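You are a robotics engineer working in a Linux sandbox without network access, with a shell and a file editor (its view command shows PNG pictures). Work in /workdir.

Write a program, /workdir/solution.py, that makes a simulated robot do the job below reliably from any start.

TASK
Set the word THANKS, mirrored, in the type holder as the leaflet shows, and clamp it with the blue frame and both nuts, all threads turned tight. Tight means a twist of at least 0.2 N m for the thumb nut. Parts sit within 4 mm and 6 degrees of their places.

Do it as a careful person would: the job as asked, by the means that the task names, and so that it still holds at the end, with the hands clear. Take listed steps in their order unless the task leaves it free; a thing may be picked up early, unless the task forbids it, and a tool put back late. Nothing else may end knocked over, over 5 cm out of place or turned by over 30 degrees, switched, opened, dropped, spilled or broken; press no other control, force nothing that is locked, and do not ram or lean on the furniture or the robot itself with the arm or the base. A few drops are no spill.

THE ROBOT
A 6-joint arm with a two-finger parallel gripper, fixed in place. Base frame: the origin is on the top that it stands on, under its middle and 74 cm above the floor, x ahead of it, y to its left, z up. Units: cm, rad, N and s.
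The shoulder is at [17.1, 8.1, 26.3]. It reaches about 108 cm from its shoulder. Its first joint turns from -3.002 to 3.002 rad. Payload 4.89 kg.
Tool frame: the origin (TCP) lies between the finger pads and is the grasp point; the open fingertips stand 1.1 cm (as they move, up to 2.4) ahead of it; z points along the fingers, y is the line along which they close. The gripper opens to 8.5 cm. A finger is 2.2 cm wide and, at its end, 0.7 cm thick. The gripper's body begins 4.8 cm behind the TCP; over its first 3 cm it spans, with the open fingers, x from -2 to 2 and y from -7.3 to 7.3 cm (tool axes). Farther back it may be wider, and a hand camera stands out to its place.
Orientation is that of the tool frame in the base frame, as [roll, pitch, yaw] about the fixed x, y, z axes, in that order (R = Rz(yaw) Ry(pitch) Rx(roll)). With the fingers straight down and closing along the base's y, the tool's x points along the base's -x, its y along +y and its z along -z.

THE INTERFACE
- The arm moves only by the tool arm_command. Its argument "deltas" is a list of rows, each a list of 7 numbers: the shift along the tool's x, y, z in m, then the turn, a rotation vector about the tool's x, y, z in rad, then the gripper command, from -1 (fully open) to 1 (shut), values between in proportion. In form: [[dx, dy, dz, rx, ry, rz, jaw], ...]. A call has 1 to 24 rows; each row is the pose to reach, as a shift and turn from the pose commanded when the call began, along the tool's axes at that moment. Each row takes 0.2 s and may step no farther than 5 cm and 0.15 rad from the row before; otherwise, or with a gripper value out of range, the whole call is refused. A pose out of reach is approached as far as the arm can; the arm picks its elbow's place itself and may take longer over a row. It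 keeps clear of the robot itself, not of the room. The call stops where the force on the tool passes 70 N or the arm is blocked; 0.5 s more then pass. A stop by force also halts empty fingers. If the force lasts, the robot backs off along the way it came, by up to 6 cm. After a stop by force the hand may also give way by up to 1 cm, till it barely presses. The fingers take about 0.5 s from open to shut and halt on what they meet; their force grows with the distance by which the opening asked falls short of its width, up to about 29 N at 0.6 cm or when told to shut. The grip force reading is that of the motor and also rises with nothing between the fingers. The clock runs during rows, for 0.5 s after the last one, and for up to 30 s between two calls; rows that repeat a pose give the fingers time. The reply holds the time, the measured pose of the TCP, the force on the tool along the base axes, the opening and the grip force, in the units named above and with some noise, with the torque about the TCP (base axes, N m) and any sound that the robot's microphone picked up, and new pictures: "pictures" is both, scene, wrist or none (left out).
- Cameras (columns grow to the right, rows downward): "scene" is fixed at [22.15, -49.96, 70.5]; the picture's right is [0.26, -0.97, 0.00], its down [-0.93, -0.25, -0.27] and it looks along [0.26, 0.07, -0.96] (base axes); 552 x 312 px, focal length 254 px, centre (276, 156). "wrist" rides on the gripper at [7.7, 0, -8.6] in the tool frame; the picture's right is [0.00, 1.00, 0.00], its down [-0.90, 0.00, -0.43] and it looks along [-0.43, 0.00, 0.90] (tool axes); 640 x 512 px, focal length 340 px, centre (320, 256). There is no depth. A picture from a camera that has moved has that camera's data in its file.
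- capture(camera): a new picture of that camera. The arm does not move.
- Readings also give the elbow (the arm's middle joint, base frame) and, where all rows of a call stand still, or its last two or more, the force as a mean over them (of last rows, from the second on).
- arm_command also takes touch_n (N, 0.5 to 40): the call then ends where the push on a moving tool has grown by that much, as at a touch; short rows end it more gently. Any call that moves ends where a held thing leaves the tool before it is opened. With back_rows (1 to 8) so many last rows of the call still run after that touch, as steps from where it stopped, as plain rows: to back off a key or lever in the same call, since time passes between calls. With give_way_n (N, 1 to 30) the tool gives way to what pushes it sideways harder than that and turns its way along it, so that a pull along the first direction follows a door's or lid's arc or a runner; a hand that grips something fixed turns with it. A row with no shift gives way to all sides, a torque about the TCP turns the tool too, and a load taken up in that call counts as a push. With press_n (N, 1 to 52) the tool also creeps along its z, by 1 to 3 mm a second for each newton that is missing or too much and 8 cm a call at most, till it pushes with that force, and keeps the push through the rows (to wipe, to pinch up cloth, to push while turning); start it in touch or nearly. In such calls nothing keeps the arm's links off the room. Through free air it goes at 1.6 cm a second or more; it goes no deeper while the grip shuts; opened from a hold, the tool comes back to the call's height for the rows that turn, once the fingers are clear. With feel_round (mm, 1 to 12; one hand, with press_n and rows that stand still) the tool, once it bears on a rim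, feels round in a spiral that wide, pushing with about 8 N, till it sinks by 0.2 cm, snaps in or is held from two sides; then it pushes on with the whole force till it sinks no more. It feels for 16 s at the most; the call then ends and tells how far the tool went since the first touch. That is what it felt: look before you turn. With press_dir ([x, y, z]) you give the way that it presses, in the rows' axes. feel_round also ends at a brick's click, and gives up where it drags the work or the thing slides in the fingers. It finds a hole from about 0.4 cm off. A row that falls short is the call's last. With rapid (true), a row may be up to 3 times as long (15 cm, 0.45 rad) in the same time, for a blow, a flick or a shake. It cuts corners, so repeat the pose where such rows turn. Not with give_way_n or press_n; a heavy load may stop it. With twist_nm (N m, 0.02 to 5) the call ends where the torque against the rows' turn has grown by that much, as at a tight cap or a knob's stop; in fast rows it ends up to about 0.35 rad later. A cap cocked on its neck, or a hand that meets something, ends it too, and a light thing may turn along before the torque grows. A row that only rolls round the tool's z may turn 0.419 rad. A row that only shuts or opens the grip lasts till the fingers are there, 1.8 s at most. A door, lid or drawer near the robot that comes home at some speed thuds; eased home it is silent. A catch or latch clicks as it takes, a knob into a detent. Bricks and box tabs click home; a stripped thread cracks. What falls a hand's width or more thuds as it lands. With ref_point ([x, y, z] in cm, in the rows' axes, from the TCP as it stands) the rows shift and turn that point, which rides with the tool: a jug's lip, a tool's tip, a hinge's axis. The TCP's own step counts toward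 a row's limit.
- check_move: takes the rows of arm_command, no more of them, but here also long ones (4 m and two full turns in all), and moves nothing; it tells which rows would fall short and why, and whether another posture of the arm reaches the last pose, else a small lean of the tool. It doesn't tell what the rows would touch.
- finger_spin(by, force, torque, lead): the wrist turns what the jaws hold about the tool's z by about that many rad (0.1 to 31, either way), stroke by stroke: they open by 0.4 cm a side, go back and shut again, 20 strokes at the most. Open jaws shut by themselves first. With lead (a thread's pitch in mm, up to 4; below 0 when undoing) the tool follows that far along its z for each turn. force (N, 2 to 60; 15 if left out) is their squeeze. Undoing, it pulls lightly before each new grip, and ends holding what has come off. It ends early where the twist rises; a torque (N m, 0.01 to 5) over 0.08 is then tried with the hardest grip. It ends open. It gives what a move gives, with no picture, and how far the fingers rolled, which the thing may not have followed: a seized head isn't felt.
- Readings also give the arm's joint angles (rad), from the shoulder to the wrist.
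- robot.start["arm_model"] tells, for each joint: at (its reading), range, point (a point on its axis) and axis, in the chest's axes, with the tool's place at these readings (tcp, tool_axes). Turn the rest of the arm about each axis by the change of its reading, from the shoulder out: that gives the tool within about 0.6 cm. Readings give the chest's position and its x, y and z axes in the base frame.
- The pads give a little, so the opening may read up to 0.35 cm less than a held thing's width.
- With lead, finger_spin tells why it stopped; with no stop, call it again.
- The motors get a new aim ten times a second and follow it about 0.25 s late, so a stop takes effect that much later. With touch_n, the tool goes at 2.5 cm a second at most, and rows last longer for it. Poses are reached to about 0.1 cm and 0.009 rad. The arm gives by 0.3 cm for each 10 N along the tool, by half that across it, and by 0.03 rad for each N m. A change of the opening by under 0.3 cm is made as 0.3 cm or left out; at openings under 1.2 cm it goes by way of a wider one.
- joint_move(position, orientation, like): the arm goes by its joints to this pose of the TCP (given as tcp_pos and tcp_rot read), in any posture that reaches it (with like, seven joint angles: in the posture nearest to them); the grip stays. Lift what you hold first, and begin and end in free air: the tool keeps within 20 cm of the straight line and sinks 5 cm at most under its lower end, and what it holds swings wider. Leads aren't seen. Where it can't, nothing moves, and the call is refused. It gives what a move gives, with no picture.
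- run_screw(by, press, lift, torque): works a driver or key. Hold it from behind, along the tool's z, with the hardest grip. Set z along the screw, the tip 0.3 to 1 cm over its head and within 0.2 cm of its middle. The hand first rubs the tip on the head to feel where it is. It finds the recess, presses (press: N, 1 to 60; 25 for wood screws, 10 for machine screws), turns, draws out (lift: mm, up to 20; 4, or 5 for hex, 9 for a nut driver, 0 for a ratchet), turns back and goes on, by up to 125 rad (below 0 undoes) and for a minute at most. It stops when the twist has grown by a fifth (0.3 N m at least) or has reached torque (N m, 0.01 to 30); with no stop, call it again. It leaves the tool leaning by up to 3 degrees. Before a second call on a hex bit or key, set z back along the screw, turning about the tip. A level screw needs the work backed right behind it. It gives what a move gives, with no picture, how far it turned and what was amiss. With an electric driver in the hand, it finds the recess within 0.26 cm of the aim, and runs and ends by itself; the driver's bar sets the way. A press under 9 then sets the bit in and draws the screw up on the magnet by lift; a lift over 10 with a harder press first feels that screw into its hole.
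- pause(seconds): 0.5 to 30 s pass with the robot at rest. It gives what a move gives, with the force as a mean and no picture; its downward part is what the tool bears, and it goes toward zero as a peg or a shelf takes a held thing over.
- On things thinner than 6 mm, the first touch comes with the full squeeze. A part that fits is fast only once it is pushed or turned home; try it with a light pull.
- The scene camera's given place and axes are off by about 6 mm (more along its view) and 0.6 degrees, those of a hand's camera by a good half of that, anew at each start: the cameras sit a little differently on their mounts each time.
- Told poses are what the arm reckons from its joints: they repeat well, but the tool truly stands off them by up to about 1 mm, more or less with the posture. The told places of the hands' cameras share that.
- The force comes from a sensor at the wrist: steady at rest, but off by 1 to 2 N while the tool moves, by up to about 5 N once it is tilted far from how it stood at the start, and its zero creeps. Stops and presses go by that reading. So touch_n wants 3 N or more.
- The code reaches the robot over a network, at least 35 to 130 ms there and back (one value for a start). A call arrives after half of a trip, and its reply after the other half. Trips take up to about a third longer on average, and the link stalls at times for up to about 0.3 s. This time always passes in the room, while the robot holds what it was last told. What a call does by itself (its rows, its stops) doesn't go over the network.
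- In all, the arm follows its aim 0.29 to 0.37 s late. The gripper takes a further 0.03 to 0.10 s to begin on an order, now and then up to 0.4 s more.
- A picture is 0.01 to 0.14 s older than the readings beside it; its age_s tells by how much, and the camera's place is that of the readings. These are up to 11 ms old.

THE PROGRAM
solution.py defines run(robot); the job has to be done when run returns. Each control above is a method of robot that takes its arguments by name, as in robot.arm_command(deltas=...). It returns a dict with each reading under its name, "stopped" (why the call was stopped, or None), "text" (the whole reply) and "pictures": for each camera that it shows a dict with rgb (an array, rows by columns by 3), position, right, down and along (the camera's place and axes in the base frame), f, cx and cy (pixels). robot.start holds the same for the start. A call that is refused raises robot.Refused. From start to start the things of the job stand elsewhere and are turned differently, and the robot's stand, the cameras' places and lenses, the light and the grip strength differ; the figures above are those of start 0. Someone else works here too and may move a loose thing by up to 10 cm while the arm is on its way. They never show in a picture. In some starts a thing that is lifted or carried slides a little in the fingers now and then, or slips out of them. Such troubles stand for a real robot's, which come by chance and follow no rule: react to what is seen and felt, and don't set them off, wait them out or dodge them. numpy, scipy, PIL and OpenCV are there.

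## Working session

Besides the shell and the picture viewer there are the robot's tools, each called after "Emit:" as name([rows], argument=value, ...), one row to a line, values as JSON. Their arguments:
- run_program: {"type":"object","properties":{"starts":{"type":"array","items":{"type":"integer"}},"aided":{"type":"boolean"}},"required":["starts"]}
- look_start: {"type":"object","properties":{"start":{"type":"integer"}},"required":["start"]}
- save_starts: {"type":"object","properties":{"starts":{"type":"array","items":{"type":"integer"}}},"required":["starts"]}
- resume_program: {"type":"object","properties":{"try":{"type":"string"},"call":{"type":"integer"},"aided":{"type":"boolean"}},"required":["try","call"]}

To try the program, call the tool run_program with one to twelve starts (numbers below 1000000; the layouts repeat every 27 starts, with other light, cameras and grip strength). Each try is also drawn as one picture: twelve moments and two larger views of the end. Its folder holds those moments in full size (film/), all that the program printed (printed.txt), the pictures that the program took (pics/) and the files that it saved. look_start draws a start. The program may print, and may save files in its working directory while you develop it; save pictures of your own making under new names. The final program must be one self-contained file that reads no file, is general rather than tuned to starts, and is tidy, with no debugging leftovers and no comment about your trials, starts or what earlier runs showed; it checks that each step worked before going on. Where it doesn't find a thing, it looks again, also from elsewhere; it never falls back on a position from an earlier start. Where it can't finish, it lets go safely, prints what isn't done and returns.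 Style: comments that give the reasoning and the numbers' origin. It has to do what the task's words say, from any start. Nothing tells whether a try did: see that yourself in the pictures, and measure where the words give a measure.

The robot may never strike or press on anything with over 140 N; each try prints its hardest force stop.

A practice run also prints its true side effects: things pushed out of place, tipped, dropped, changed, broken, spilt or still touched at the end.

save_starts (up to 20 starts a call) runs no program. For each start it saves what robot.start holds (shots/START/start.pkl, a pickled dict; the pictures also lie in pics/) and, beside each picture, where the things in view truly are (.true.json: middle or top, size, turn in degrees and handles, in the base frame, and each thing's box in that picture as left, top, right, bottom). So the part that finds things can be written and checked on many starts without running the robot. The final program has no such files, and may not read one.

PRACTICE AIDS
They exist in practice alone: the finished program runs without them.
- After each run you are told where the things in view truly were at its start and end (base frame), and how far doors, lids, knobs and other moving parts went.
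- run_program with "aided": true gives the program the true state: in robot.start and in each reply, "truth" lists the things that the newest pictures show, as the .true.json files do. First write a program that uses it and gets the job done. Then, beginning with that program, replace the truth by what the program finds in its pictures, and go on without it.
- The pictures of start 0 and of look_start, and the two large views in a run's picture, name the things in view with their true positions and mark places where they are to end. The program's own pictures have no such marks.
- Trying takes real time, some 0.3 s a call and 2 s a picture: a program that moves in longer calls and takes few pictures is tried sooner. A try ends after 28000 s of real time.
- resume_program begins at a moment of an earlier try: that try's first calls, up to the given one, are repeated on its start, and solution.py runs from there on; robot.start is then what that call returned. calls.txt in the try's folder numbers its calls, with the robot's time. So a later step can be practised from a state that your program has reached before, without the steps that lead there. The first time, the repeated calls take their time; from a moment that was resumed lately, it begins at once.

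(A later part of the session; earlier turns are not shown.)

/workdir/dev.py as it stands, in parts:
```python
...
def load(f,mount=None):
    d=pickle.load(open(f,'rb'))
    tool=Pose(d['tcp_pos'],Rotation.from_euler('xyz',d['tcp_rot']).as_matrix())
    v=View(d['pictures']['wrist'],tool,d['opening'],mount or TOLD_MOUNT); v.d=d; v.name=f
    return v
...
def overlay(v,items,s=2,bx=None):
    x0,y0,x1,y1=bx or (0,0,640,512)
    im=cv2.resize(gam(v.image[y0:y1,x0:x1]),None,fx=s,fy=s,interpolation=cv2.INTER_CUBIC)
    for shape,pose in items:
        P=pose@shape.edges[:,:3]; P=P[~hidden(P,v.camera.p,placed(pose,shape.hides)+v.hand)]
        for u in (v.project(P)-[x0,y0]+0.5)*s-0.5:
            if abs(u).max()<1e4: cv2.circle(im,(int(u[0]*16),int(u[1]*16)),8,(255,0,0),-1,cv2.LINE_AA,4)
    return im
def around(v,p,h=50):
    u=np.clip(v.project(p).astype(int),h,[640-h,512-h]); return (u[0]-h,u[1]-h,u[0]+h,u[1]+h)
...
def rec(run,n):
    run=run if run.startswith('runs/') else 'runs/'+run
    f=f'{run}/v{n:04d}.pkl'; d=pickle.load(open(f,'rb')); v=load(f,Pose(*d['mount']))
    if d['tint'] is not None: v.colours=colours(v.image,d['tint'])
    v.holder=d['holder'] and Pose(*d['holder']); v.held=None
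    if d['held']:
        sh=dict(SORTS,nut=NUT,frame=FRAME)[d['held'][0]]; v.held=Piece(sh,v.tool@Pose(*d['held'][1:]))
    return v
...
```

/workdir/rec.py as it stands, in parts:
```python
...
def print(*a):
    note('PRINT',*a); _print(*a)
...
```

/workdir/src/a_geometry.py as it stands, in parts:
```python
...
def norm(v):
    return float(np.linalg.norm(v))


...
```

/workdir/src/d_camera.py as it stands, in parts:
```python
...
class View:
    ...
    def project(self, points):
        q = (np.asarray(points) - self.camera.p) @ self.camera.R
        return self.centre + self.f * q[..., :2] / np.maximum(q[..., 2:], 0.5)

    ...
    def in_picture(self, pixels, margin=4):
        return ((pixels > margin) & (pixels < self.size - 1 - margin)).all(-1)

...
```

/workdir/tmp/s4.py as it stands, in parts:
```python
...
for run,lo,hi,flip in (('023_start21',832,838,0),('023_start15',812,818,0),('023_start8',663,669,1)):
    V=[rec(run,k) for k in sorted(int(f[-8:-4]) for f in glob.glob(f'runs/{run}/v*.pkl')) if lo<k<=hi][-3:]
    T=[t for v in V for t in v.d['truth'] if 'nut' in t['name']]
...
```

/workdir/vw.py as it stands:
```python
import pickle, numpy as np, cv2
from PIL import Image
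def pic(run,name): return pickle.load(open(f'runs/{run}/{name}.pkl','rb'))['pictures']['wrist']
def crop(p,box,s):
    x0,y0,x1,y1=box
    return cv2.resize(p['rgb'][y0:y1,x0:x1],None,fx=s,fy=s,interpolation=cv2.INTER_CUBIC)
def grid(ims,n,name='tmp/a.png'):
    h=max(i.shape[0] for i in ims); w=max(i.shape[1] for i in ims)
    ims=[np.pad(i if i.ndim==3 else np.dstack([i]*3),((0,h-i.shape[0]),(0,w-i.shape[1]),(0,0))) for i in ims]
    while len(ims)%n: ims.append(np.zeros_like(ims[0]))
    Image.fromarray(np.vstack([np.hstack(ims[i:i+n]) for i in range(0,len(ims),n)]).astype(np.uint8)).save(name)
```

Emit:
run_program(starts=[100,101,102,103,104,105,106,107,108,109,110,111])

```text
start 100: the program ran to its end; ended at 1404 s after 647 calls; force stops 0; side effects: none; picture: runs/025_start100/film.png
truly, at the start (base frame, cm): type holder middle [23.9, -57.0, 1.6], turned 180.0 degrees; brass letter s middle [20.2, -88.4, 2.1], turned 88.0 degrees; brass letter k middle [34.0, -87.9, 2.1], turned -106.0 degrees; brass letter n middle [27.4, -88.4, 2.1], turned 138.0 degrees; brass letter a middle [43.7, -54.1, 1.3], turned -73.0 degrees; brass letter h middle [44.0, -74.7, 1.3], turned -75.0 degrees; brass letter t middle [42.1, -68.5, 1.3], turned -135.0 degrees; steel spacer middle [46.4, -60.7, 1.1], turned 168.0 degrees; clamp frame middle [34.4, -35.3, 1.5], turned -163.0 degrees; thumb nut middle [47.1, -48.0, 0.7], turned 15.0 degrees; thumb nut middle [24.6, -20.5, 0.7], turned 25.0 degrees; frame rest middle [34.4, -35.3, 0.6], turned -163.0 degrees; brass letter e middle [31.5, -79.4, 2.1], turned 108.0 degrees
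truly, at the end (base frame, cm): type holder middle [23.9, -56.6, 1.6], turned 179.0 degrees; brass letter s middle [29.6, -51.4, 2.0], turned 179.0 degrees; brass letter k middle [27.9, -51.4, 2.0], turned 179.0 degrees; brass letter n middle [25.8, -51.4, 2.0], turned 179.0 degrees; brass letter a middle [23.7, -51.3, 2.0], turned 179.0 degrees; brass letter h middle [21.7, -51.3, 2.0], turned -1.0 degrees; brass letter t middle [19.7, -51.3, 2.0], turned 179.0 degrees; steel spacer middle [18.2, -51.3, 1.8], turned 179.0 degrees; clamp frame middle [23.9, -51.3, 1.7], turned 179.0 degrees; thumb nut middle [34.4, -51.5, 2.6], turned 169.0 degrees; thumb nut middle [13.6, -51.3, 2.6], turned -116.0 degrees; frame rest middle [34.4, -35.3, 0.6], turned -163.0 degrees; leaflet middle [-2.9, -68.3, 13.3], turned 98.0 degrees; brass letter e middle [31.5, -79.4, 2.1], turned 108.0 degrees; type board middle [25.4, -81.4, 0.6], turned 108.0 degrees; brass letter l middle [19.4, -83.4, 2.1], turned 108.0 degrees
Trying again: the H slipped out of the fingers.
Trying again: the frame slipped out of the fingers.
THANKS is set and clamped, and both nuts are tight.

start 101: the program ran to its end; ended at 1122 s after 498 calls; force stops 0; side effects: none; picture: runs/025_start101/film.png
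truly, at the start (base frame, cm): type holder middle [26.9, -63.5, 1.6], turned 103.0 degrees; brass letter s middle [36.8, -86.4, 2.1], turned -162.0 degrees; brass letter k middle [30.4, -87.4, 2.1], turned 20.0 degrees; brass letter n middle [44.6, -74.1, 1.3], turned 24.0 degrees; brass letter a middle [49.7, -80.1, 1.3], turned -93.0 degrees; brass letter h middle [49.6, -92.4, 1.3], turned 79.0 degrees; brass letter t middle [50.2, -61.1, 1.3], turned 46.0 degrees; steel spacer middle [41.4, -83.6, 1.9], turned -128.0 degrees; clamp frame middle [40.6, -40.3, 1.5], turned 159.0 degrees; thumb nut middle [42.1, -28.5, 0.7], turned 15.0 degrees; thumb nut middle [47.9, -67.0, 0.7], turned 141.0 degrees; nesting box lid middle [31.5, -11.0, 0.7], turned 92.0 degrees; nesting box lid middle [39.0, 3.5, 0.7], turned 94.0 degrees; nesting box middle [31.0, 5.5, 1.2], turned 95.0 degrees; nesting box middle [23.5, 4.5, 1.6], turned 86.0 degrees; frame rest middle [40.6, -40.3, 0.6], turned 159.0 degrees
truly, at the end (base frame, cm): type holder middle [26.9, -63.4, 1.6], turned 103.0 degrees; brass letter s middle [33.3, -67.8, 2.0], turned -77.0 degrees; brass letter k middle [32.9, -66.1, 2.0], turned 103.0 degrees; brass letter n middle [32.4, -64.1, 2.0], turned -77.0 degrees; brass letter a middle [32.0, -62.0, 2.0], turned 103.0 degrees; brass letter h middle [31.5, -60.0, 2.0], turned 103.0 degrees; brass letter t middle [31.1, -58.1, 2.0], turned 103.0 degrees; steel spacer middle [30.8, -56.7, 1.8], turned 103.0 degrees; clamp frame middle [32.0, -62.2, 1.7], turned 103.0 degrees; thumb nut middle [29.7, -52.1, 2.6], turned -163.0 degrees; thumb nut middle [34.3, -72.4, 2.6], turned -112.0 degrees; frame rest middle [40.6, -40.3, 0.6], turned 159.0 degrees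; brass letter e middle [41.0, -91.0, 2.1], turned 94.0 degrees; type board middle [34.7, -91.4, 0.6], turned 94.0 degrees; leaflet middle [0.0, -57.7, 13.3], turned 88.0 degrees; brass letter l middle [28.3, -91.8, 2.1], turned 94.0 degrees
THANKS is set and clamped, and both nuts are tight.

start 102: the program ran to its end; ended at 1304 s after 579 calls; force stops 0; side effects: none; picture: runs/025_start102/film.png
truly, at the start (base frame, cm): type holder middle [21.7, -55.3, 1.6], turned 88.0 degrees; brass letter s middle [47.8, -73.4, 1.3], turned -59.0 degrees; brass letter k middle [39.1, -60.1, 1.3], turned -61.0 degrees; brass letter n middle [45.1, -63.0, 1.3], turned -109.0 degrees; brass letter a middle [34.7, -92.9, 1.3], turned -54.0 degrees; brass letter h middle [27.4, -71.7, 2.1], turned -98.0 degrees; brass letter t middle [39.7, -51.3, 1.3], turned 54.0 degrees; steel spacer middle [29.6, -81.3, 1.9], turned -29.0 degrees; clamp frame middle [32.8, -32.6, 1.5], turned -170.0 degrees; thumb nut middle [36.8, -45.0, 0.7], turned -51.0 degrees; thumb nut middle [33.8, -20.9, 0.7], turned 86.0 degrees; frame rest middle [32.8, -32.6, 0.6], turned -170.0 degrees; nesting box lid middle [26.5, -1.0, 0.7], turned 92.0 degrees
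truly, at the end (base frame, cm): type holder middle [21.6, -55.3, 1.6], turned 88.0 degrees; brass letter s middle [26.7, -61.1, 2.0], turned -92.0 degrees; brass letter k middle [26.8, -59.4, 2.0], turned 88.0 degrees; brass letter n middle [26.8, -57.3, 2.0], turned -92.0 degrees; brass letter a middle [26.9, -55.2, 2.0], turned 88.0 degrees; brass letter h middle [27.0, -53.2, 2.0], turned -92.0 degrees; brass letter t middle [27.0, -51.2, 2.0], turned 88.0 degrees; steel spacer middle [27.0, -49.6, 1.8], turned -92.0 degrees; clamp frame middle [26.9, -55.4, 1.7], turned -91.0 degrees; thumb nut middle [26.6, -65.8, 2.6], turned 24.0 degrees; thumb nut middle [27.1, -45.0, 2.6], turned -149.0 degrees; frame rest middle [32.8, -32.6, 0.6], turned -170.0 degrees; brass letter l middle [24.1, -80.5, 2.1], turned 90.0 degrees; type board middle [30.5, -80.5, 0.6], turned 90.0 degrees; brass letter e middle [36.9, -80.5, 2.1], turned 90.0 degrees; leaflet middle [-4.2, -66.4, 13.3], turned 88.0 degrees
Trying again: the H slipped out of the fingers.
THANKS is set and clamped, and both nuts are tight.

start 103: the program ran to its end; ended at 1107 s after 492 calls; force stops 0; side effects: none; picture: runs/025_start103/film.png
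truly, at the start (base frame, cm): type holder middle [27.3, -48.2, 1.6], turned 104.0 degrees; brass letter s middle [27.1, -84.6, 2.1], turned 138.0 degrees; brass letter k middle [43.4, -42.3, 1.3], turned -55.0 degrees; brass letter n middle [22.2, -68.3, 1.3], turned 76.0 degrees; brass letter a middle [43.3, -64.8, 1.7], turned 157.0 degrees; brass letter h middle [38.6, -87.7, 1.3], turned 14.0 degrees; brass letter t middle [45.1, -57.9, 1.3], turned 7.0 degrees; steel spacer middle [51.1, -77.9, 1.1], turned -66.0 degrees; clamp frame middle [33.9, -25.6, 1.5], turned -177.0 degrees; thumb nut middle [47.6, -17.4, 0.7], turned -19.0 degrees; thumb nut middle [50.5, -41.9, 0.7], turned 78.0 degrees; leaflet middle [2.6, -52.3, 13.3], turned 93.0 degrees; brass letter l middle [29.1, -75.5, 2.1], turned 90.0 degrees
truly, at the end (base frame, cm): type holder middle [27.3, -48.1, 1.6], turned 104.0 degrees; brass letter s middle [33.8, -52.3, 2.0], turned 104.0 degrees; brass letter k middle [33.3, -50.6, 2.0], turned 104.0 degrees; brass letter n middle [32.8, -48.6, 2.0], turned 104.0 degrees; brass letter a middle [32.3, -46.6, 2.0], turned 104.0 degrees; brass letter h middle [31.8, -44.6, 2.0], turned -76.0 degrees; brass letter t middle [31.4, -42.7, 2.0], turned 104.0 degrees; steel spacer middle [31.0, -41.2, 1.8], turned -76.0 degrees; clamp frame middle [32.4, -46.7, 1.7], turned -76.0 degrees; thumb nut middle [34.9, -56.9, 2.6], turned 58.0 degrees; thumb nut middle [29.8, -36.7, 2.6], turned 167.0 degrees; frame rest middle [33.9, -25.6, 0.6], turned -177.0 degrees; leaflet middle [2.6, -52.3, 13.3], turned 93.0 degrees; brass letter l middle [29.1, -75.5, 2.1], turned 90.0 degrees; brass letter e middle [41.9, -75.5, 2.1], turned 90.0 degrees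; type board middle [35.5, -75.5, 0.6], turned 90.0 degrees
THANKS is set and clamped, and both nuts are tight.

start 104: the program ran to its end; ended at 1163 s after 525 calls; force stops 0; side effects: none; picture: runs/025_start104/film.png
truly, at the start (base frame, cm): type holder middle [20.9, -65.8, 1.6], turned 81.0 degrees; brass letter s middle [34.6, -66.4, 1.3], turned 90.0 degrees; brass letter k middle [46.3, -55.2, 1.3], turned -6.0 degrees; brass letter n middle [45.7, -91.1, 1.3], turned -79.0 degrees; brass letter a middle [39.4, -60.6, 1.3], turned 129.0 degrees; brass letter h middle [18.4, -89.5, 1.3], turned -89.0 degrees; brass letter t middle [44.7, -80.2, 1.3], turned 158.0 degrees; steel spacer middle [27.4, -97.7, 1.9], turned -168.0 degrees; clamp frame middle [33.6, -41.7, 1.5], turned 153.0 degrees; thumb nut middle [3.3, -41.0, 0.7], turned -86.0 degrees; thumb nut middle [47.5, -61.1, 0.7], turned 127.0 degrees; nesting box lid middle [26.5, -11.0, 0.7], turned 92.0 degrees; frame rest middle [33.6, -41.7, 0.6], turned 153.0 degrees; nesting box lid middle [34.0, 3.5, 0.7], turned 94.0 degrees
truly, at the end (base frame, cm): type holder middle [20.9, -65.8, 1.6], turned 81.0 degrees; brass letter s middle [25.2, -72.2, 2.0], turned 81.0 degrees; brass letter k middle [25.5, -70.5, 2.0], turned 81.0 degrees; brass letter n middle [25.8, -68.4, 2.0], turned -99.0 degrees; brass letter a middle [26.1, -66.4, 2.0], turned 81.0 degrees; brass letter h middle [26.4, -64.3, 2.0], turned -99.0 degrees; brass letter t middle [26.7, -62.4, 2.0], turned 81.0 degrees; steel spacer middle [27.0, -60.9, 1.8], turned -99.0 degrees; clamp frame middle [26.1, -66.6, 1.7], turned 81.0 degrees; thumb nut middle [27.7, -56.3, 2.6], turned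 138.0 degrees; thumb nut middle [24.5, -76.8, 2.6], turned 163.0 degrees; frame rest middle [33.6, -41.7, 0.6], turned 153.0 degrees; brass letter l middle [24.1, -90.5, 2.1], turned 90.0 degrees; type board middle [30.5, -90.5, 0.6], turned 90.0 degrees; brass letter e middle [36.9, -90.5, 2.1], turned 90.0 degrees; leaflet middle [-3.5, -72.1, 13.3], turned 88.0 degrees
THANKS is set and clamped, and both nuts are tight.

start 105: the program ran to its end; ended at 1226 s after 540 calls; force stops 0; side effects: none; picture: runs/025_start105/film.png
truly, at the start (base frame, cm): type holder middle [29.4, -48.9, 1.6], turned 108.0 degrees; brass letter a middle [43.2, -69.2, 2.1], turned 116.0 degrees; brass letter h middle [44.5, -60.1, 1.3], turned 25.0 degrees; brass letter t middle [47.0, -51.2, 1.3], turned 35.0 degrees; clamp frame middle [33.1, -27.3, 1.5], turned 176.0 degrees; thumb nut middle [37.2, -17.2, 0.7], turned 53.0 degrees; thumb nut middle [41.8, -10.5, 0.7], turned -158.0 degrees; frame rest middle [33.1, -27.3, 0.6], turned 176.0 degrees; nesting box lid middle [31.5, 4.0, 0.7], turned 92.0 degrees
truly, at the end (base frame, cm): type holder middle [29.4, -48.8, 1.6], turned 108.0 degrees; brass letter s middle [36.2, -52.6, 2.0], turned -72.0 degrees; brass letter k middle [35.7, -50.9, 2.0], turned 108.0 degrees; brass letter n middle [35.0, -49.0, 2.0], turned 108.0 degrees; brass letter a middle [34.4, -47.0, 2.0], turned 108.0 degrees; brass letter h middle [33.7, -45.0, 2.0], turned -72.0 degrees; brass letter t middle [33.1, -43.2, 2.0], turned 108.0 degrees; steel spacer middle [32.6, -41.7, 1.8], turned -72.0 degrees; clamp frame middle [34.4, -47.2, 1.7], turned 108.0 degrees; thumb nut middle [31.1, -37.3, 2.6],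 turned 129.0 degrees; thumb nut middle [37.7, -57.1, 2.6], turned -89.0 degrees; frame rest middle [33.1, -27.3, 0.6], turned 176.0 degrees; leaflet middle [2.3, -51.6, 13.3], turned 81.0 degrees; brass letter l middle [29.1, -75.5, 2.1], turned 90.0 degrees; brass letter e middle [41.9, -75.5, 2.1], turned 90.0 degrees; type board middle [35.5, -75.5, 0.6], turned 90.0 degrees
THANKS is set and clamped, and both nuts are tight.

start 106: the program ran to its end; ended at 1205 s after 523 calls; force stops 0; side effects: none; picture: runs/025_start106/film.png
truly, at the start (base frame, cm): type holder middle [33.2, -49.5, 1.6], turned -2.0 degrees; brass letter s middle [43.9, -66.0, 1.3], turned -76.0 degrees; brass letter k middle [20.9, -68.2, 1.3], turned -86.0 degrees; brass letter n middle [49.5, -65.3, 1.3], turned 18.0 degrees; brass letter a middle [29.7, -71.1, 2.1], turned -105.0 degrees; brass letter h middle [32.7, -91.9, 1.3], turned -40.0 degrees; brass letter t middle [52.8, -87.5, 1.3], turned 9.0 degrees; steel spacer middle [36.4, -63.9, 1.1], turned -44.0 degrees; clamp frame middle [36.5, -29.3, 1.5], turned -159.0 degrees; thumb nut middle [35.8, -17.9, 0.7], turned -26.0 degrees; thumb nut middle [15.4, -35.8, 0.7], turned -126.0 degrees; nesting box lid middle [31.5, -1.0, 0.7], turned 92.0 degrees; frame rest middle [36.5, -29.3, 0.6], turned -159.0 degrees; nesting box lid middle [39.0, 13.5, 0.7], turned 94.0 degrees
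truly, at the end (base frame, cm): type holder middle [33.2, -49.3, 1.6], turned -2.0 degrees; brass letter s middle [27.4, -54.4, 2.0], turned 178.0 degrees; brass letter k middle [29.1, -54.4, 2.0], turned -2.0 degrees; brass letter n middle [31.2, -54.5, 2.0], turned 178.0 degrees; brass letter a middle [33.3, -54.5, 2.0], turned -2.0 degrees; brass letter h middle [35.3, -54.6, 2.0], turned -2.0 degrees; brass letter t middle [37.3, -54.6, 2.0], turned -2.0 degrees; steel spacer middle [38.9, -54.7, 1.8], turned 178.0 degrees; clamp frame middle [33.0, -54.6, 1.7], turned 178.0 degrees; thumb nut middle [22.7, -54.2, 2.6], turned -107.0 degrees; thumb nut middle [43.5, -54.8, 2.6], turned -165.0 degrees; frame rest middle [36.5, -29.3, 0.6], turned -159.0 degrees; leaflet middle [2.3, -61.5, 13.3], turned 96.0 degrees; brass letter l middle [29.1, -80.5, 2.1], turned 90.0 degrees; type board middle [35.5, -80.5, 0.6], turned 90.0 degrees; brass letter e middle [41.9, -80.5, 2.1], turned 90.0 degrees
Trying again: the nut slipped out of the fingers.
THANKS is set and clamped, and both nuts are tight.

start 107: the program ran to its end; ended at 1066 s after 464 calls; force stops 0; side effects: none; picture: runs/025_start107/film.png
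truly, at the start (base frame, cm): type holder middle [25.3, -47.3, 1.6], turned -165.0 degrees; brass letter s middle [22.8, -61.6, 1.3], turned 67.0 degrees; brass letter k middle [45.7, -80.9, 1.3], turned -107.0 degrees; brass letter n middle [43.3, -54.3, 1.3], turned -55.0 degrees; brass letter a middle [43.4, -62.3, 1.3], turned 100.0 degrees; brass letter h middle [22.2, -87.6, 1.3], turned -36.0 degrees; brass letter t middle [15.6, -77.3, 1.3], turned 176.0 degrees; steel spacer middle [12.9, -72.2, 1.1], turned 169.0 degrees; clamp frame middle [20.1, -26.4, 1.5], turned 148.0 degrees; thumb nut middle [46.4, -16.6, 0.7], turned 176.0 degrees; thumb nut middle [41.3, -30.5, 0.7], turned 138.0 degrees; frame rest middle [20.1, -26.4, 0.6], turned 148.0 degrees
truly, at the end (base frame, cm): type holder middle [25.3, -47.0, 1.6], turned -165.0 degrees; brass letter s middle [29.5, -40.5, 2.0], turned -166.0 degrees; brass letter k middle [27.8, -40.9, 2.0], turned -166.0 degrees; brass letter n middle [25.8, -41.5, 2.0], turned 14.0 degrees; brass letter a middle [23.8, -42.0, 2.0], turned -166.0 degrees; brass letter h middle [21.8, -42.5, 2.0], turned 15.0 degrees; brass letter t middle [19.9, -43.0, 2.0], turned -165.0 degrees; steel spacer middle [18.4, -43.4, 1.8], turned -166.0 degrees; clamp frame middle [23.9, -41.9, 1.7], turned 14.0 degrees; thumb nut middle [34.0, -39.3, 2.6], turned -60.0 degrees; thumb nut middle [13.9, -44.6, 2.6], turned -33.0 degrees; frame rest middle [20.1, -26.4, 0.6], turned 148.0 degrees; leaflet middle [-4.2, -48.6, 13.3], turned 91.0 degrees; brass letter l middle [24.1, -75.5, 2.1], turned 90.0 degrees; type board middle [30.5, -75.5, 0.6], turned 90.0 degrees; brass letter e middle [36.9, -75.5, 2.1], turned 90.0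 degrees
THANKS is set and clamped, and both nuts are tight.

start 108: the program ran to its end; ended at 1339 s after 603 calls; force stops 0; side effects: none; picture: runs/025_start108/film.png
truly, at the start (base frame, cm): type holder middle [26.6, -53.4, 1.6], turned 2.0 degrees; brass letter k middle [45.0, -65.2, 1.3], turned 54.0 degrees; brass letter n middle [30.7, -72.2, 2.1], turned -7.0 degrees; brass letter h middle [22.5, -67.4, 1.3], turned -72.0 degrees; brass letter t middle [25.1, -76.3, 2.1], turned 27.0 degrees; steel spacer middle [15.1, -66.8, 1.1], turned -110.0 degrees; clamp frame middle [29.3, -36.4, 1.5], turned 170.0 degrees; thumb nut middle [38.1, -25.2, 0.7], turned -1.0 degrees; thumb nut middle [47.0, -45.9, 0.7], turned 129.0 degrees; frame rest middle [29.3, -36.4, 0.6], turned 170.0 degrees
truly, at the end (base frame, cm): type holder middle [26.6, -53.1, 1.6], turned 2.0 degrees; brass letter s middle [21.1, -58.6, 2.0], turned -178.0 degrees; brass letter k middle [22.8, -58.5, 2.0], turned 2.0 degrees; brass letter n middle [24.9, -58.5, 2.0], turned 2.0 degrees; brass letter a middle [27.0, -58.4, 2.0], turned 2.0 degrees; brass letter h middle [29.0, -58.3, 2.0], turned -178.0 degrees; brass letter t middle [31.0, -58.2, 2.0], turned 2.0 degrees; steel spacer middle [32.5, -58.2, 1.8], turned -178.0 degrees; clamp frame middle [26.7, -58.4, 1.7], turned 2.0 degrees; thumb nut middle [37.2, -58.0, 2.6], turned -12.0 degrees; thumb nut middle [16.4, -58.8, 2.6], turned 47.0 degrees; frame rest middle [29.3, -36.4, 0.6], turned 170.0 degrees; brass letter e middle [36.9, -80.5, 2.1], turned 90.0 degrees; brass letter l middle [24.1, -80.5, 2.1], turned 90.0 degrees; type board middle [30.5, -80.5, 0.6], turned 90.0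 degrees; leaflet middle [0.0, -57.9, 13.3], turned 96.0 degrees
Trying again: the K slipped out of the fingers.
THANKS is set and clamped, and both nuts are tight.

start 109: the program ran to its end; ended at 3148 s after 1114 calls; force stops 0; side effects: none; picture: runs/025_start109/film.png
truly, at the start (base frame, cm): type holder middle [22.5, -60.9, 1.6], turned 87.0 degrees; brass letter s middle [29.5, -78.5, 2.1], turned -156.0 degrees; brass letter k middle [43.6, -67.2, 1.3], turned 129.0 degrees; brass letter n middle [46.3, -87.8, 1.3], turned 63.0 degrees; brass letter a middle [35.9, -49.6, 1.3], turned -24.0 degrees; brass letter h middle [14.8, -84.0, 1.3], turned -14.0 degrees; brass letter t middle [40.8, -60.1, 1.3], turned -59.0 degrees; steel spacer middle [34.8, -97.6, 1.1], turned 33.0 degrees; clamp frame middle [35.9, -38.4, 1.5], turned -180.0 degrees; thumb nut middle [17.6, -43.3, 0.7], turned 120.0 degrees; thumb nut middle [47.6, -29.7, 0.7], turned -107.0 degrees; leaflet middle [-2.4, -53.9, 13.3], turned 101.0 degrees; frame rest middle [35.9, -38.4, 0.6], turned -180.0 degrees; brass letter l middle [24.1, -85.5, 2.1], turned 90.0 degrees
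truly, at the end (base frame, cm): type holder middle [22.5, -60.9, 1.6], turned 87.0 degrees; brass letter s middle [27.5, -66.8, 2.1], turned 87.0 degrees; brass letter k middle [27.6, -65.1, 2.1], turned 87.0 degrees; brass letter n middle [27.7, -63.0, 2.1], turned -93.0 degrees; brass letter a middle [27.8, -60.9, 2.1], turned 87.0 degrees; brass letter h middle [27.8, -58.9, 2.1], turned 87.0 degrees; brass letter t middle [28.0, -56.9, 2.1], turned 88.0 degrees; steel spacer middle [34.8, -97.6, 1.1], turned 33.0 degrees; clamp frame middle [35.9, -38.4, 1.5], turned -180.0 degrees; thumb nut middle [17.6, -43.3, 0.7], turned 120.0 degrees; thumb nut middle [47.6, -29.7, 0.7], turned -107.0 degrees; frame rest middle [35.9, -38.4, 0.6], turned -180.0 degrees; brass letter e middle [36.9, -85.5, 2.1], turned 90.0 degrees; brass letter l middle [24.1, -85.5, 2.1], turned 90.0 degrees; type board middle [30.5, -85.5, 0.6], turned 90.0 degrees; leaflet middle [-2.4, -53.9, 13.3], turned 101.0 degrees
Trying again: the A is no longer where it was seen.
Trying again: the fingers stand out beside the T.
Trying again: the arm could not reach a pose.
Trying again: the arm could not reach a pose.
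Trying again: no clear way for the arm.
Trying again: no clear way for the arm.
Trying again: the arm could not reach a pose.
Trying again: no clear way for the arm.
Trying again: no clear way for the arm.
Trying again: the arm could not reach a pose.
Trying again: the arm could not reach a pose.
Trying again: the arm could not reach a pose.
Stopped, because the arm could not reach a pose.  Not done: setting the spacer, laying the frame on, screwing on the nut by the S, screwing on the nut by the spacer, tightening the nuts.

start 110: the program ran to its end; ended at 1365 s after 583 calls; force stops 0; side effects: none; picture: runs/025_start110/film.png
truly, at the start (base frame, cm): type holder middle [29.3, -63.8, 1.6], turned -101.0 degrees; brass letter s middle [46.0, -70.8, 1.3], turned 51.0 degrees; brass letter k middle [17.6, -92.1, 1.3], turned 93.0 degrees; brass letter n middle [45.8, -84.8, 1.3], turned -149.0 degrees; brass letter a middle [12.5, -84.3, 1.3], turned 21.0 degrees; brass letter h middle [32.1, -92.6, 2.1], turned -28.0 degrees; brass letter t middle [6.4, -82.4, 1.3], turned 0.0 degrees; steel spacer middle [38.5, -85.5, 1.9], turned 152.0 degrees; clamp frame middle [35.9, -44.7, 1.5], turned 179.0 degrees; thumb nut middle [32.1, -37.6, 0.7], turned -61.0 degrees; thumb nut middle [35.5, -26.2, 0.7], turned -113.0 degrees; frame rest middle [35.9, -44.7, 0.6], turned 179.0 degrees; leaflet middle [-0.2, -58.0, 13.3], turned 91.0 degrees
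truly, at the end (base frame, cm): type holder middle [29.3, -63.7, 1.6], turned -101.0 degrees; brass letter s middle [25.3, -57.1, 2.0], turned 79.0 degrees; brass letter k middle [24.9, -58.8, 2.0], turned -101.0 degrees; brass letter n middle [24.5, -60.8, 2.0], turned 79.0 degrees; brass letter a middle [24.1, -62.9, 2.0], turned -101.0 degrees; brass letter h middle [23.6, -64.9, 2.0], turned -101.0 degrees; brass letter t middle [23.3, -66.8, 2.0], turned -101.0 degrees; steel spacer middle [23.0, -68.4, 1.8], turned -101.0 degrees; clamp frame middle [24.1, -62.7, 1.7], turned 79.0 degrees; thumb nut middle [22.1, -72.9, 2.6], turned -165.0 degrees; thumb nut middle [26.2, -52.5, 2.6], turned 45.0 degrees; frame rest middle [35.9, -44.7, 0.6], turned 179.0 degrees; leaflet middle [-0.2, -58.0, 13.3], turned 91.0 degrees; brass letter l middle [27.3, -91.2, 2.1], turned 94.0 degrees; type board middle [33.7, -90.8, 0.6], turned 94.0 degrees; brass letter e middle [40.0, -90.3, 2.1], turned 94.0 degrees
THANKS is set and clamped, and both nuts are tight.

start 111: the program ran to its end; ended at 1716 s after 645 calls; force stops 0; side effects: none; picture: runs/025_start111/film.png
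truly, at the start (base frame, cm): type holder middle [22.5, -54.2, 1.6], turned -61.0 degrees; brass letter s middle [41.5, -70.1, 1.3], turned 143.0 degrees; brass letter k middle [42.4, -79.6, 1.3], turned -77.0 degrees; brass letter n middle [42.8, -85.9, 1.3], turned -85.0 degrees; brass letter a middle [39.5, -65.4, 1.3], turned -67.0 degrees; brass letter h middle [11.1, -89.2, 1.3], turned -73.0 degrees; brass letter t middle [11.2, -84.5, 1.3], turned 91.0 degrees; steel spacer middle [26.3, -93.3, 1.1], turned -5.0 degrees; clamp frame middle [28.5, -31.6, 1.5], turned -162.0 degrees; thumb nut middle [25.1, -11.8, 0.7], turned 28.0 degrees; thumb nut middle [41.2, -43.8, 0.7], turned -131.0 degrees; frame rest middle [28.5, -31.6, 0.6], turned -162.0 degrees
truly, at the end (base frame, cm): type holder middle [22.5, -54.2, 1.6], turned -61.0 degrees; brass letter s middle [15.1, -51.8, 2.1], turned -61.0 degrees; brass letter k middle [16.0, -53.3, 2.1], turned -61.0 degrees; brass letter n middle [17.0, -55.1, 2.1], turned -61.0 degrees; brass letter a middle [18.0, -57.0, 2.1], turned -61.0 degrees; brass letter h middle [19.0, -58.7, 2.1], turned 119.0 degrees; brass letter t middle [20.0, -60.5, 2.1], turned -61.0 degrees; steel spacer middle [26.3, -93.3, 1.1], turned -5.0 degrees; clamp frame middle [28.5, -31.6, 1.5], turned -162.0 degrees; thumb nut middle [25.1, -11.8, 0.7], turned 28.0 degrees; thumb nut middle [41.2, -43.8, 0.7], turned -131.0 degrees; leaflet middle [-3.3, -65.4, 13.3], turned 93.0 degrees; frame rest middle [28.5, -31.6, 0.6], turned -162.0 degrees; brass letter l middle [19.1, -80.5, 2.1], turned 90.0 degrees; type board middle [25.5, -80.5, 0.6], turned 90.0 degrees; brass letter e middle [31.9, -80.5, 2.1], turned 90.0 degrees
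Trying again: the holder is no longer where it was seen.
Trying again: no clear way for the arm.
Trying again: the arm could not reach a pose.
Trying again: no clear way for the arm.
Trying again: no clear way for the arm.
Trying again: no clear way for the arm.
Trying again: no clear way for the arm.
Trying again: no clear way for the arm.
Trying again: no clear way for the arm.
Trying again: no clear way for the arm.
Trying again: no clear way for the arm.
Stopped, because no clear way for the arm.  Not done: setting the spacer, laying the frame on, screwing on the nut by the S, screwing on the nut by the spacer, tightening the nuts.
```

```bash
cd /workdir; awk '/setting the spacer/{f=1} f' runs/025_start109/notes.txt | cut -c1-260 | head -50; echo; awk '/setting the spacer/{f=1} f' runs/025_start111/notes.txt | cut -c1-260 | head -40
```

```text
377 STEP setting the spacer 669.5
385 examined steel 1.08 nut@(47.6,-29.7,-0.00 y-66 t0) m0.90
391 examined steel 1.03 nut@(17.6,-43.3,-0.00 y109 t0) m0.91
401 examined steel 0.58 spacer@(3.8,-38.6,3.05 y-169 t160) m0.38
402 SHORT row 15 (row 15: the arm would meet the robot's body; short by 1.2 cm and 0.052 rad) [20.05, -9.82, 16.55]
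402 PRINT Trying again: the arm could not reach a pose.
416 examined steel 0.36 nut@(28.7,-11.3,1.45 y148 t94) m0.30
427 examined steel 0.3 nut@(18.5,3.0,1.30 y44 t180) m0.29
441 examined steel 0.29 nut@(35.0,-97.9,0.43 y-93 t22) m0.42
454 examined steel 0.27 nut@(34.4,1.5,1.30 y-19 t180) m0.47
472 examined steel 0.27 nut@(-16.2,-80.0,1.84 y-1 t129) m0.03
487 examined steel 0.25 nut@(25.4,-0.8,1.75 y-89 t129) m0.27
502 find leaflet 0.98 [0.69]
502 find holder 0.85 [0.76]
502 find board 0.96 [0.79, 0.56]
516 examined steel 0.46 nut@(18.5,2.8,1.55 y-148 t164) m0.34
519 SHORT row 12 (row 12: the arm would meet the robot's body; short by 1.5 cm and 0.052 rad) [5.76, 24.76, 17.11]
519 PRINT Trying again: the arm could not reach a pose.
531 examined steel 0.38 spacer@(24.6,10.7,1.75 y-176 t124) m0.41
543 examined steel 0.34 nut@(27.9,-10.7,1.30 y154 t180) m0.30
553 examined steel 0.32 spacer@(34.2,-96.9,1.60 y33 t103) m0.42
564 examined steel 0.26 nut@(28.4,-0.9,1.46 y-178 t111) m0.31
576 examined steel 0.26 nut@(45.4,-36.8,1.30 y-35 t180) m0.30
586 examined steel 0.26 nut@(33.8,2.0,1.38 y97 t172) m0.55
600 find leaflet 0.97 [0.65]
600 find holder 0.87 [0.82]
600 find board 0.95 [0.92, 0.75]
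600 PRINT Trying again: no clear way for the arm.
613 examined steel 0.35 nut@(27.4,-11.5,1.69 y82 t113) m0.32
623 examined steel 0.3 nut@(26.7,9.5,1.74 y-175 t112) m0.37
634 examined steel 0.29 spacer@(25.2,11.1,1.12 y6 t44) m0.49
644 examined steel 0.28 nut@(32.6,2.3,1.30 y-44 t180) m0.51
657 examined steel 0.28 nut@(35.3,-96.9,1.09 y19 t80) m0.41
671 find leaflet 0.98 [0.68]
671 find holder 0.86 [0.76]
671 find board 0.95 [0.76, 0.71]
671 PRINT Trying again: no clear way for the arm.
682 examined steel 0.36 nut@(28.8,-10.5,1.65 y171 t107) m0.32
692 examined steel 0.3 nut@(24.8,11.7,1.84 y5 t122) m0.46
706 examined steel 0.28 nut@(33.8,-97.7,1.16 y-139 t87) m0.45
720 examined steel 0.28 nut@(33.9,1.9,1.36 y-0 t174) m0.53
737 examined steel 0.26 nut@(-15.5,-79.3,1.41 y122 t88) m0.02
751 examined steel 0.26 nut@(18.8,2.6,0.84 y-95 t72) m0.40
753 SHORT row 13 (row 13: the arm would meet the robot's body; short by 0.7 cm and 0.035 rad) [7.2, 23.8, 20.06]
753 PRINT Trying again: the arm could not reach a pose.
769 find leaflet 0.98 [0.69]
769 find holder 0.85 [0.78]
769 find board 0.95 [0.81, 0.52]
782 examined steel 0.43 nut@(18.6,3.0,0.08 y115 t13) m0.37
782 PRINT Trying again: no clear way for the arm.

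419 STEP setting the spacer 792.1
427 examined steel 1.07 nut@(41.2,-43.9,-0.00 y-46 t0) m0.88
433 examined steel 1.0 nut@(25.1,-11.9,-0.00 y34 t0) m0.90
433 PRINT Trying again: no clear way for the arm.
446 examined steel 0.36 spacer@(19.8,15.8,0.43 y-1 t50) m0.36
458 examined steel 0.35 nut@(22.6,-6.4,1.30 y83 t180) m0.28
470 examined steel 0.34 spacer@(30.5,6.7,0.78 y-84 t94) m0.58
481 examined steel 0.29 spacer@(20.3,17.0,0.90 y5 t40) m0.42
484 SHORT row 1 (row 1: the arm would meet the robot's body; short by 0.6 cm and 0.0 rad) [-3.15, 30.34, 20.6]
484 PRINT Trying again: the arm could not reach a pose.
503 find leaflet 0.99 [0.64]
503 find holder 0.83 [0.69]
503 find board 0.94 [0.87, 0.59]
516 examined steel 0.47 nut@(21.6,16.1,1.45 y-175 t103) m0.39
530 examined steel 0.36 nut@(22.7,-6.3,1.30 y106 t180) m0.28
542 examined steel 0.34 nut@(20.7,-61.1,2.32 y119 t83) m0.57
542 PRINT Trying again: no clear way for the arm.
556 examined steel 0.28 nut@(30.9,7.0,1.30 y76 t180) m0.51
556 PRINT Trying again: no clear way for the arm.
571 find leaflet 0.99 [0.63]
571 find holder 0.83 [0.72]
571 find board 0.95 [0.82, 0.59]
571 PRINT Trying again: no clear way for the arm.
582 examined steel 0.58 nut@(20.6,-61.3,1.43 y-60 t102) m0.50
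582 PRINT Trying again: no clear way for the arm.
582 PRINT Trying again: no clear way for the arm.
592 examined steel 0.36 nut@(22.6,-5.8,1.30 y34 t180) m0.26
603 examined steel 0.34 nut@(20.8,-37.6,2.23 y109 t101) m0.34
603 PRINT Trying again: no clear way for the arm.
617 examined steel 0.31 spacer@(30.2,6.6,0.72 y-90 t94) m0.58
617 PRINT Trying again: no clear way for the arm.
628 examined steel 0.27 nut@(27.8,6.8,1.30 y67 t180) m0.53
643 find leaflet 0.98 [0.58]
643 find holder 0.82 [0.7]
643 find board 0.96 [0.87, 0.66]
643 PRINT Trying again: no clear way for the arm.
643 PRINT Stopped, because no clear way for the arm.  Not done: setting the spacer, laying the frame on, screwing on the nut by the S, screwing on the nut by the spacer, tightening the nuts.
```

```bash
cd /workdir; cat > tmp/e1.py <<'E'
from dev import *
import sys
run=sys.argv[1]; p=np.array([float(x) for x in sys.argv[2].split(',')]); lo,hi=int(sys.argv[3]),int(sys.argv[4])
ims=[]
for f in sorted(glob.glob(f'runs/{run}/v*.pkl')):
    n=int(f[-8:-4])
    if not lo<=n<=hi: continue
    v=rec(run,n)
    if v.in_picture(v.project(p)[None],5)[0]:
        im=overlay(v,[],2,around(v,p,70)).copy(); cv2.putText(im,str(n),(4,16),0,0.5,(255,255,0),1); ims.append(im)
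print(len(ims)); 
ims=ims[:12]
while len(ims)%4: ims.append(ims[0]*0)
Image.fromarray(np.vstack([np.hstack(ims[i:i+4]) for i in range(0,len(ims),4)])).save(sys.argv[5])
E
PYTHONPATH=. python3 tmp/e1.py 025_start109 34.8,-97.6,1.1 427 442 tmp/a.png; PYTHONPATH=. python3 tmp/e1.py 025_start111 26.3,-93.3,1.1 0 45 tmp/b.png
```

```text
Traceback (most recent call last):
  File "/workdir/tmp/e1.py", line 1, in <module>
    from dev import *
  File "/workdir/dev.py", line 4, in <module>
    from vw import grid
  File "/workdir/vw.py", line 1, in <module>
    import pickle, numpy as np, cv2
ModuleNotFoundError: No module named 'cv2'
Traceback (most recent call last):
  File "/workdir/tmp/e1.py", line 1, in <module>
    from dev import *
  File "/workdir/dev.py", line 4, in <module>
    from vw import grid
  File "/workdir/vw.py", line 1, in <module>
    import pickle, numpy as np, cv2
ModuleNotFoundError: No module named 'cv2'
```

View /workdir/tmp/a.png

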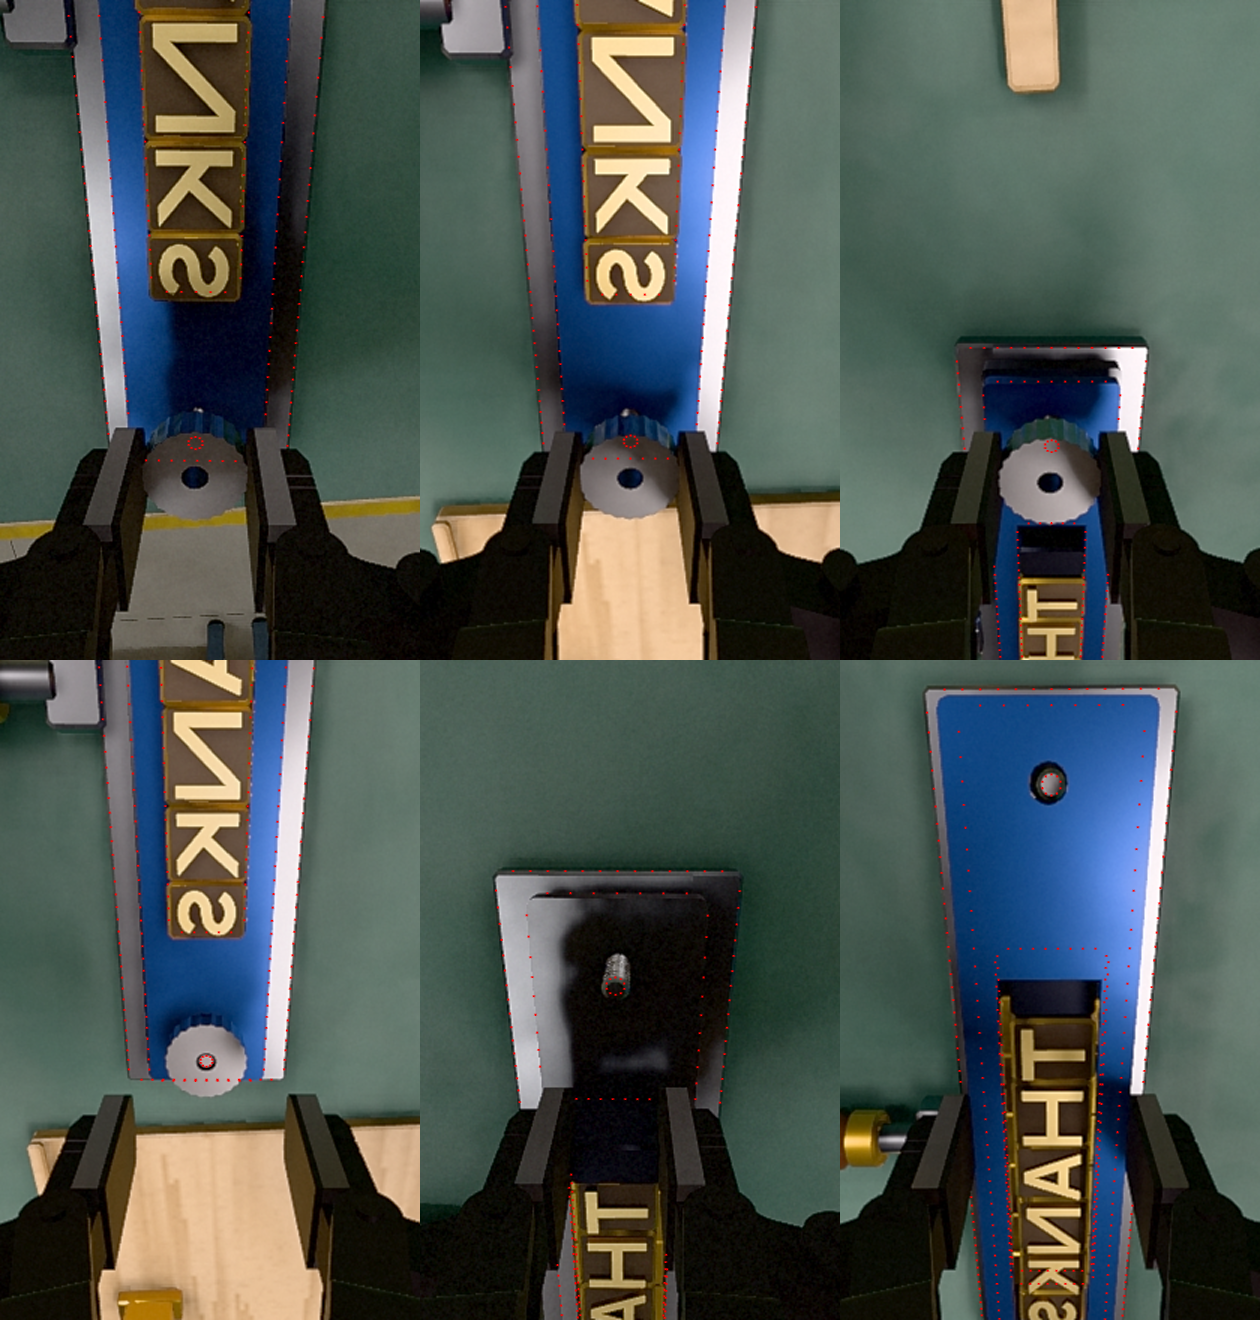

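View /workdir/tmp/b.png

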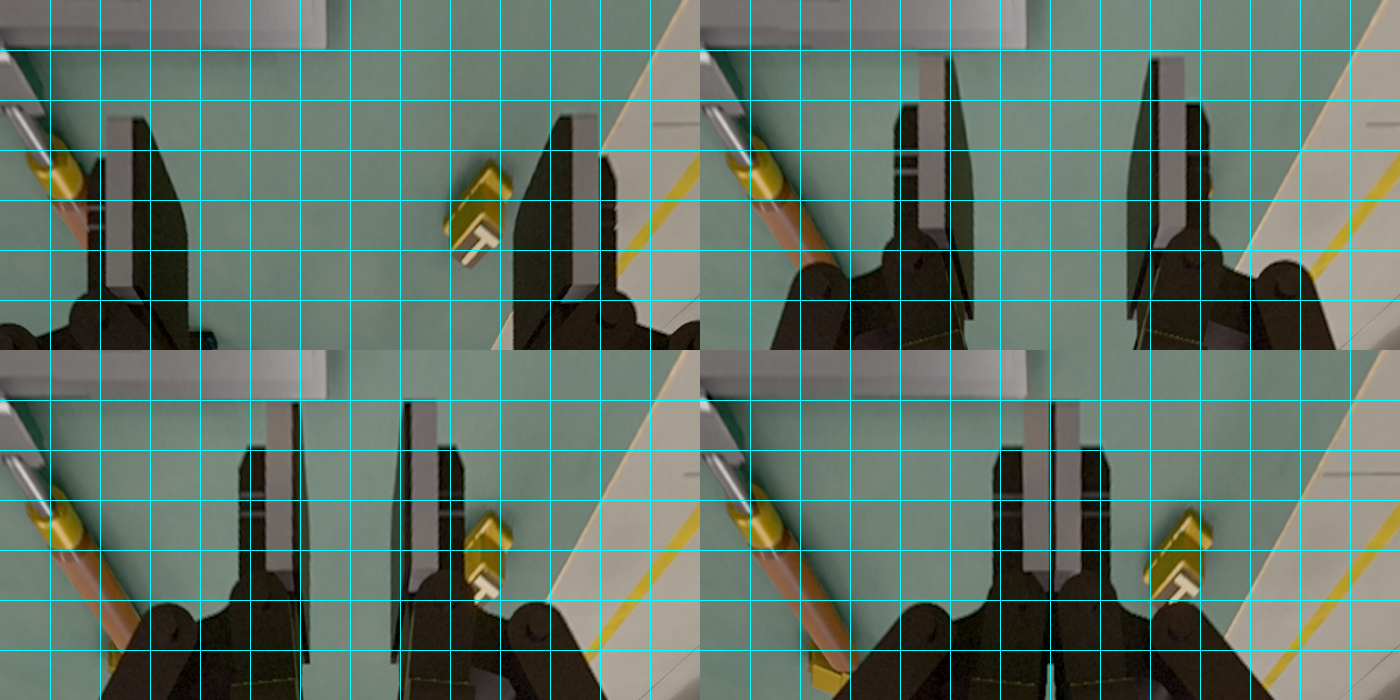

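```bash
cd /workdir; echo $PYTHONPATH; sed -i '1i import sys; sys.path.insert(0,"/workdir")' tmp/e1.py; python3 tmp/e1.py 025_start109 34.8,-97.6,1.1 427 442 tmp/a.png; python3 tmp/e1.py 025_start111 26.3,-93.3,1.1 0 45 tmp/b.png
```

```text
5
8
```

View /workdir/tmp/a.png

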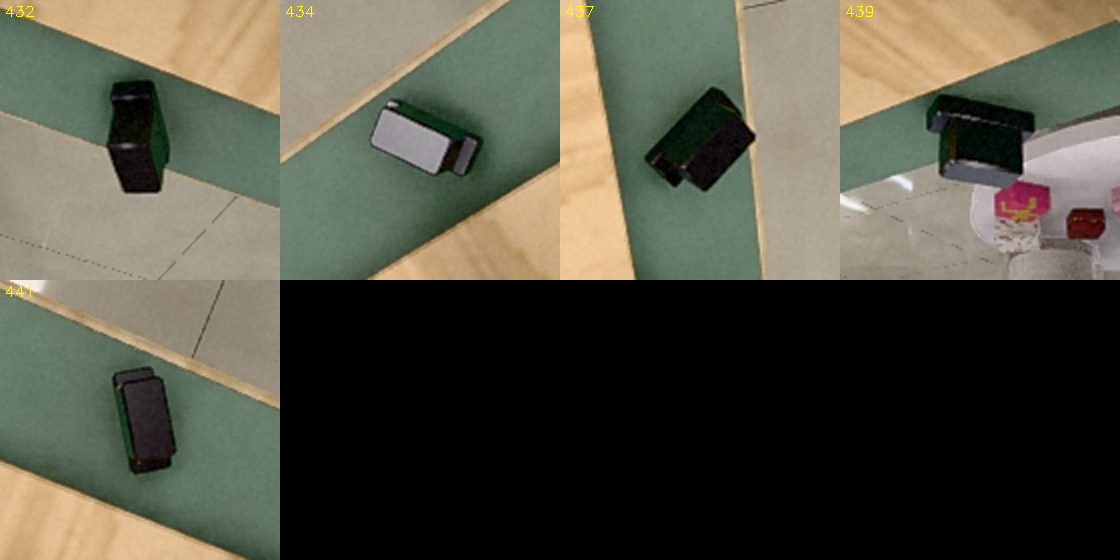

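View /workdir/tmp/b.png

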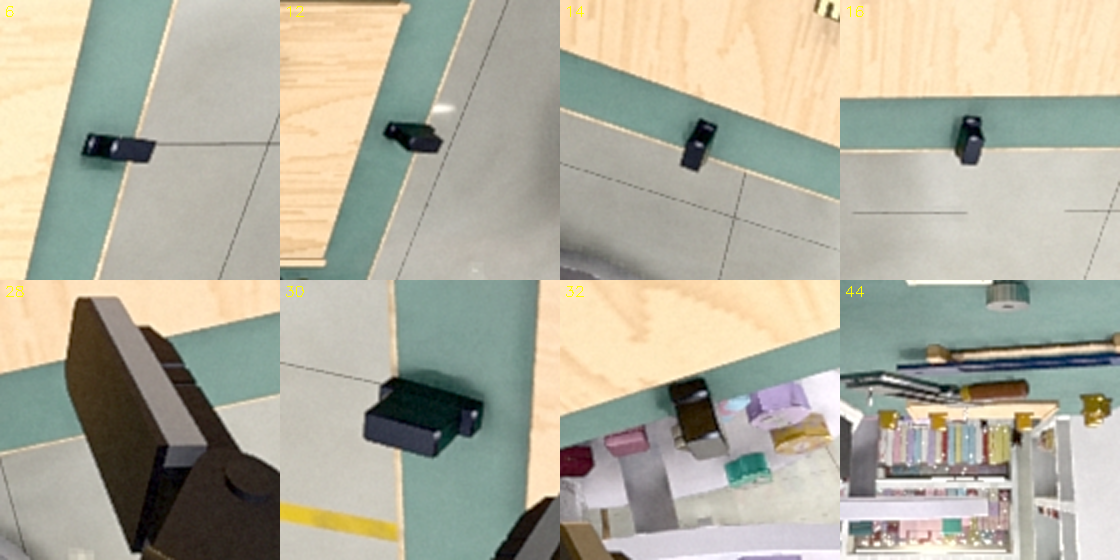

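```bash
cd /workdir; ls runs/025_start109 | grep -v '^v' ; cat ed.py; python3 - <<'E'
import json,glob,numpy as np,collections
D=collections.defaultdict(list)
for s in range(40):
    T={}
    for f in glob.glob(f'shots/{s}/pics/*.true.json')+glob.glob(f'shots/{s}/*.true.json'):
        j=json.load(open(f)); j=j if isinstance(j,list) else j.get('things',j)
        for t in j: T[(t['name'],round(t['centre'][0]))]=t
    h=[t for t in T.values() if t['name']=='type holder']
    if not h: continue
    for t in T.values(): D[t['name']].append((np.linalg.norm(np.subtract(t['centre'],h[0]['centre'])[:2]),t['centre'][1]))
for k,v in D.items(): v=np.array(v); print(k,len(v),v[:,0].min().round(),v[:,0].max().round(),v[:,1].min(),v[:,1].max())
E
```

```text
calls.txt
film
film.png
notes.txt
pics
printed.txt
solution.py
def edit(f,*pairs):
    f='/workdir/src/'+f; s=open(f).read()
    for a,b in pairs:
        assert s.count(a)==1,(f,a,s.count(a))
        s=s.replace(a,b)
    open(f,'w').write(s)
type holder 40 0.0 0.0 -65.8 -34.9
brass letter s 37 12.0 40.0 -93.6 -49.9
brass letter k 39 15.0 44.0 -95.9 -42.3
brass letter n 38 17.0 44.0 -93.5 -54.3
brass letter a 40 17.0 46.0 -92.9 -43.3
brass letter h 39 15.0 42.0 -92.6 -45.9
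brass letter t 39 13.0 43.0 -87.5 -37.8
steel spacer 37 12.0 41.0 -97.7 -46.4
clamp frame 40 16.0 28.0 -44.7 -20.3
thumb nut 75 13.0 42.0 -67.0 0.5
frame rest 29 16.0 28.0 -44.7 -20.3
nesting box lid 20 47.0 72.0 -11.0 14.0
leaflet 21 23.0 39.0 -72.1 -46.0
brass letter l 6 25.0 28.0 -80.5 -75.5
brass letter e 4 22.0 31.0 -80.5 -77.6
type board 4 23.0 28.0 -80.5 -77.6
nesting box 2 64.0 73.0 10.5 15.5
ribbon reel 1 64.0 64.0 -10.0 -10.0
```

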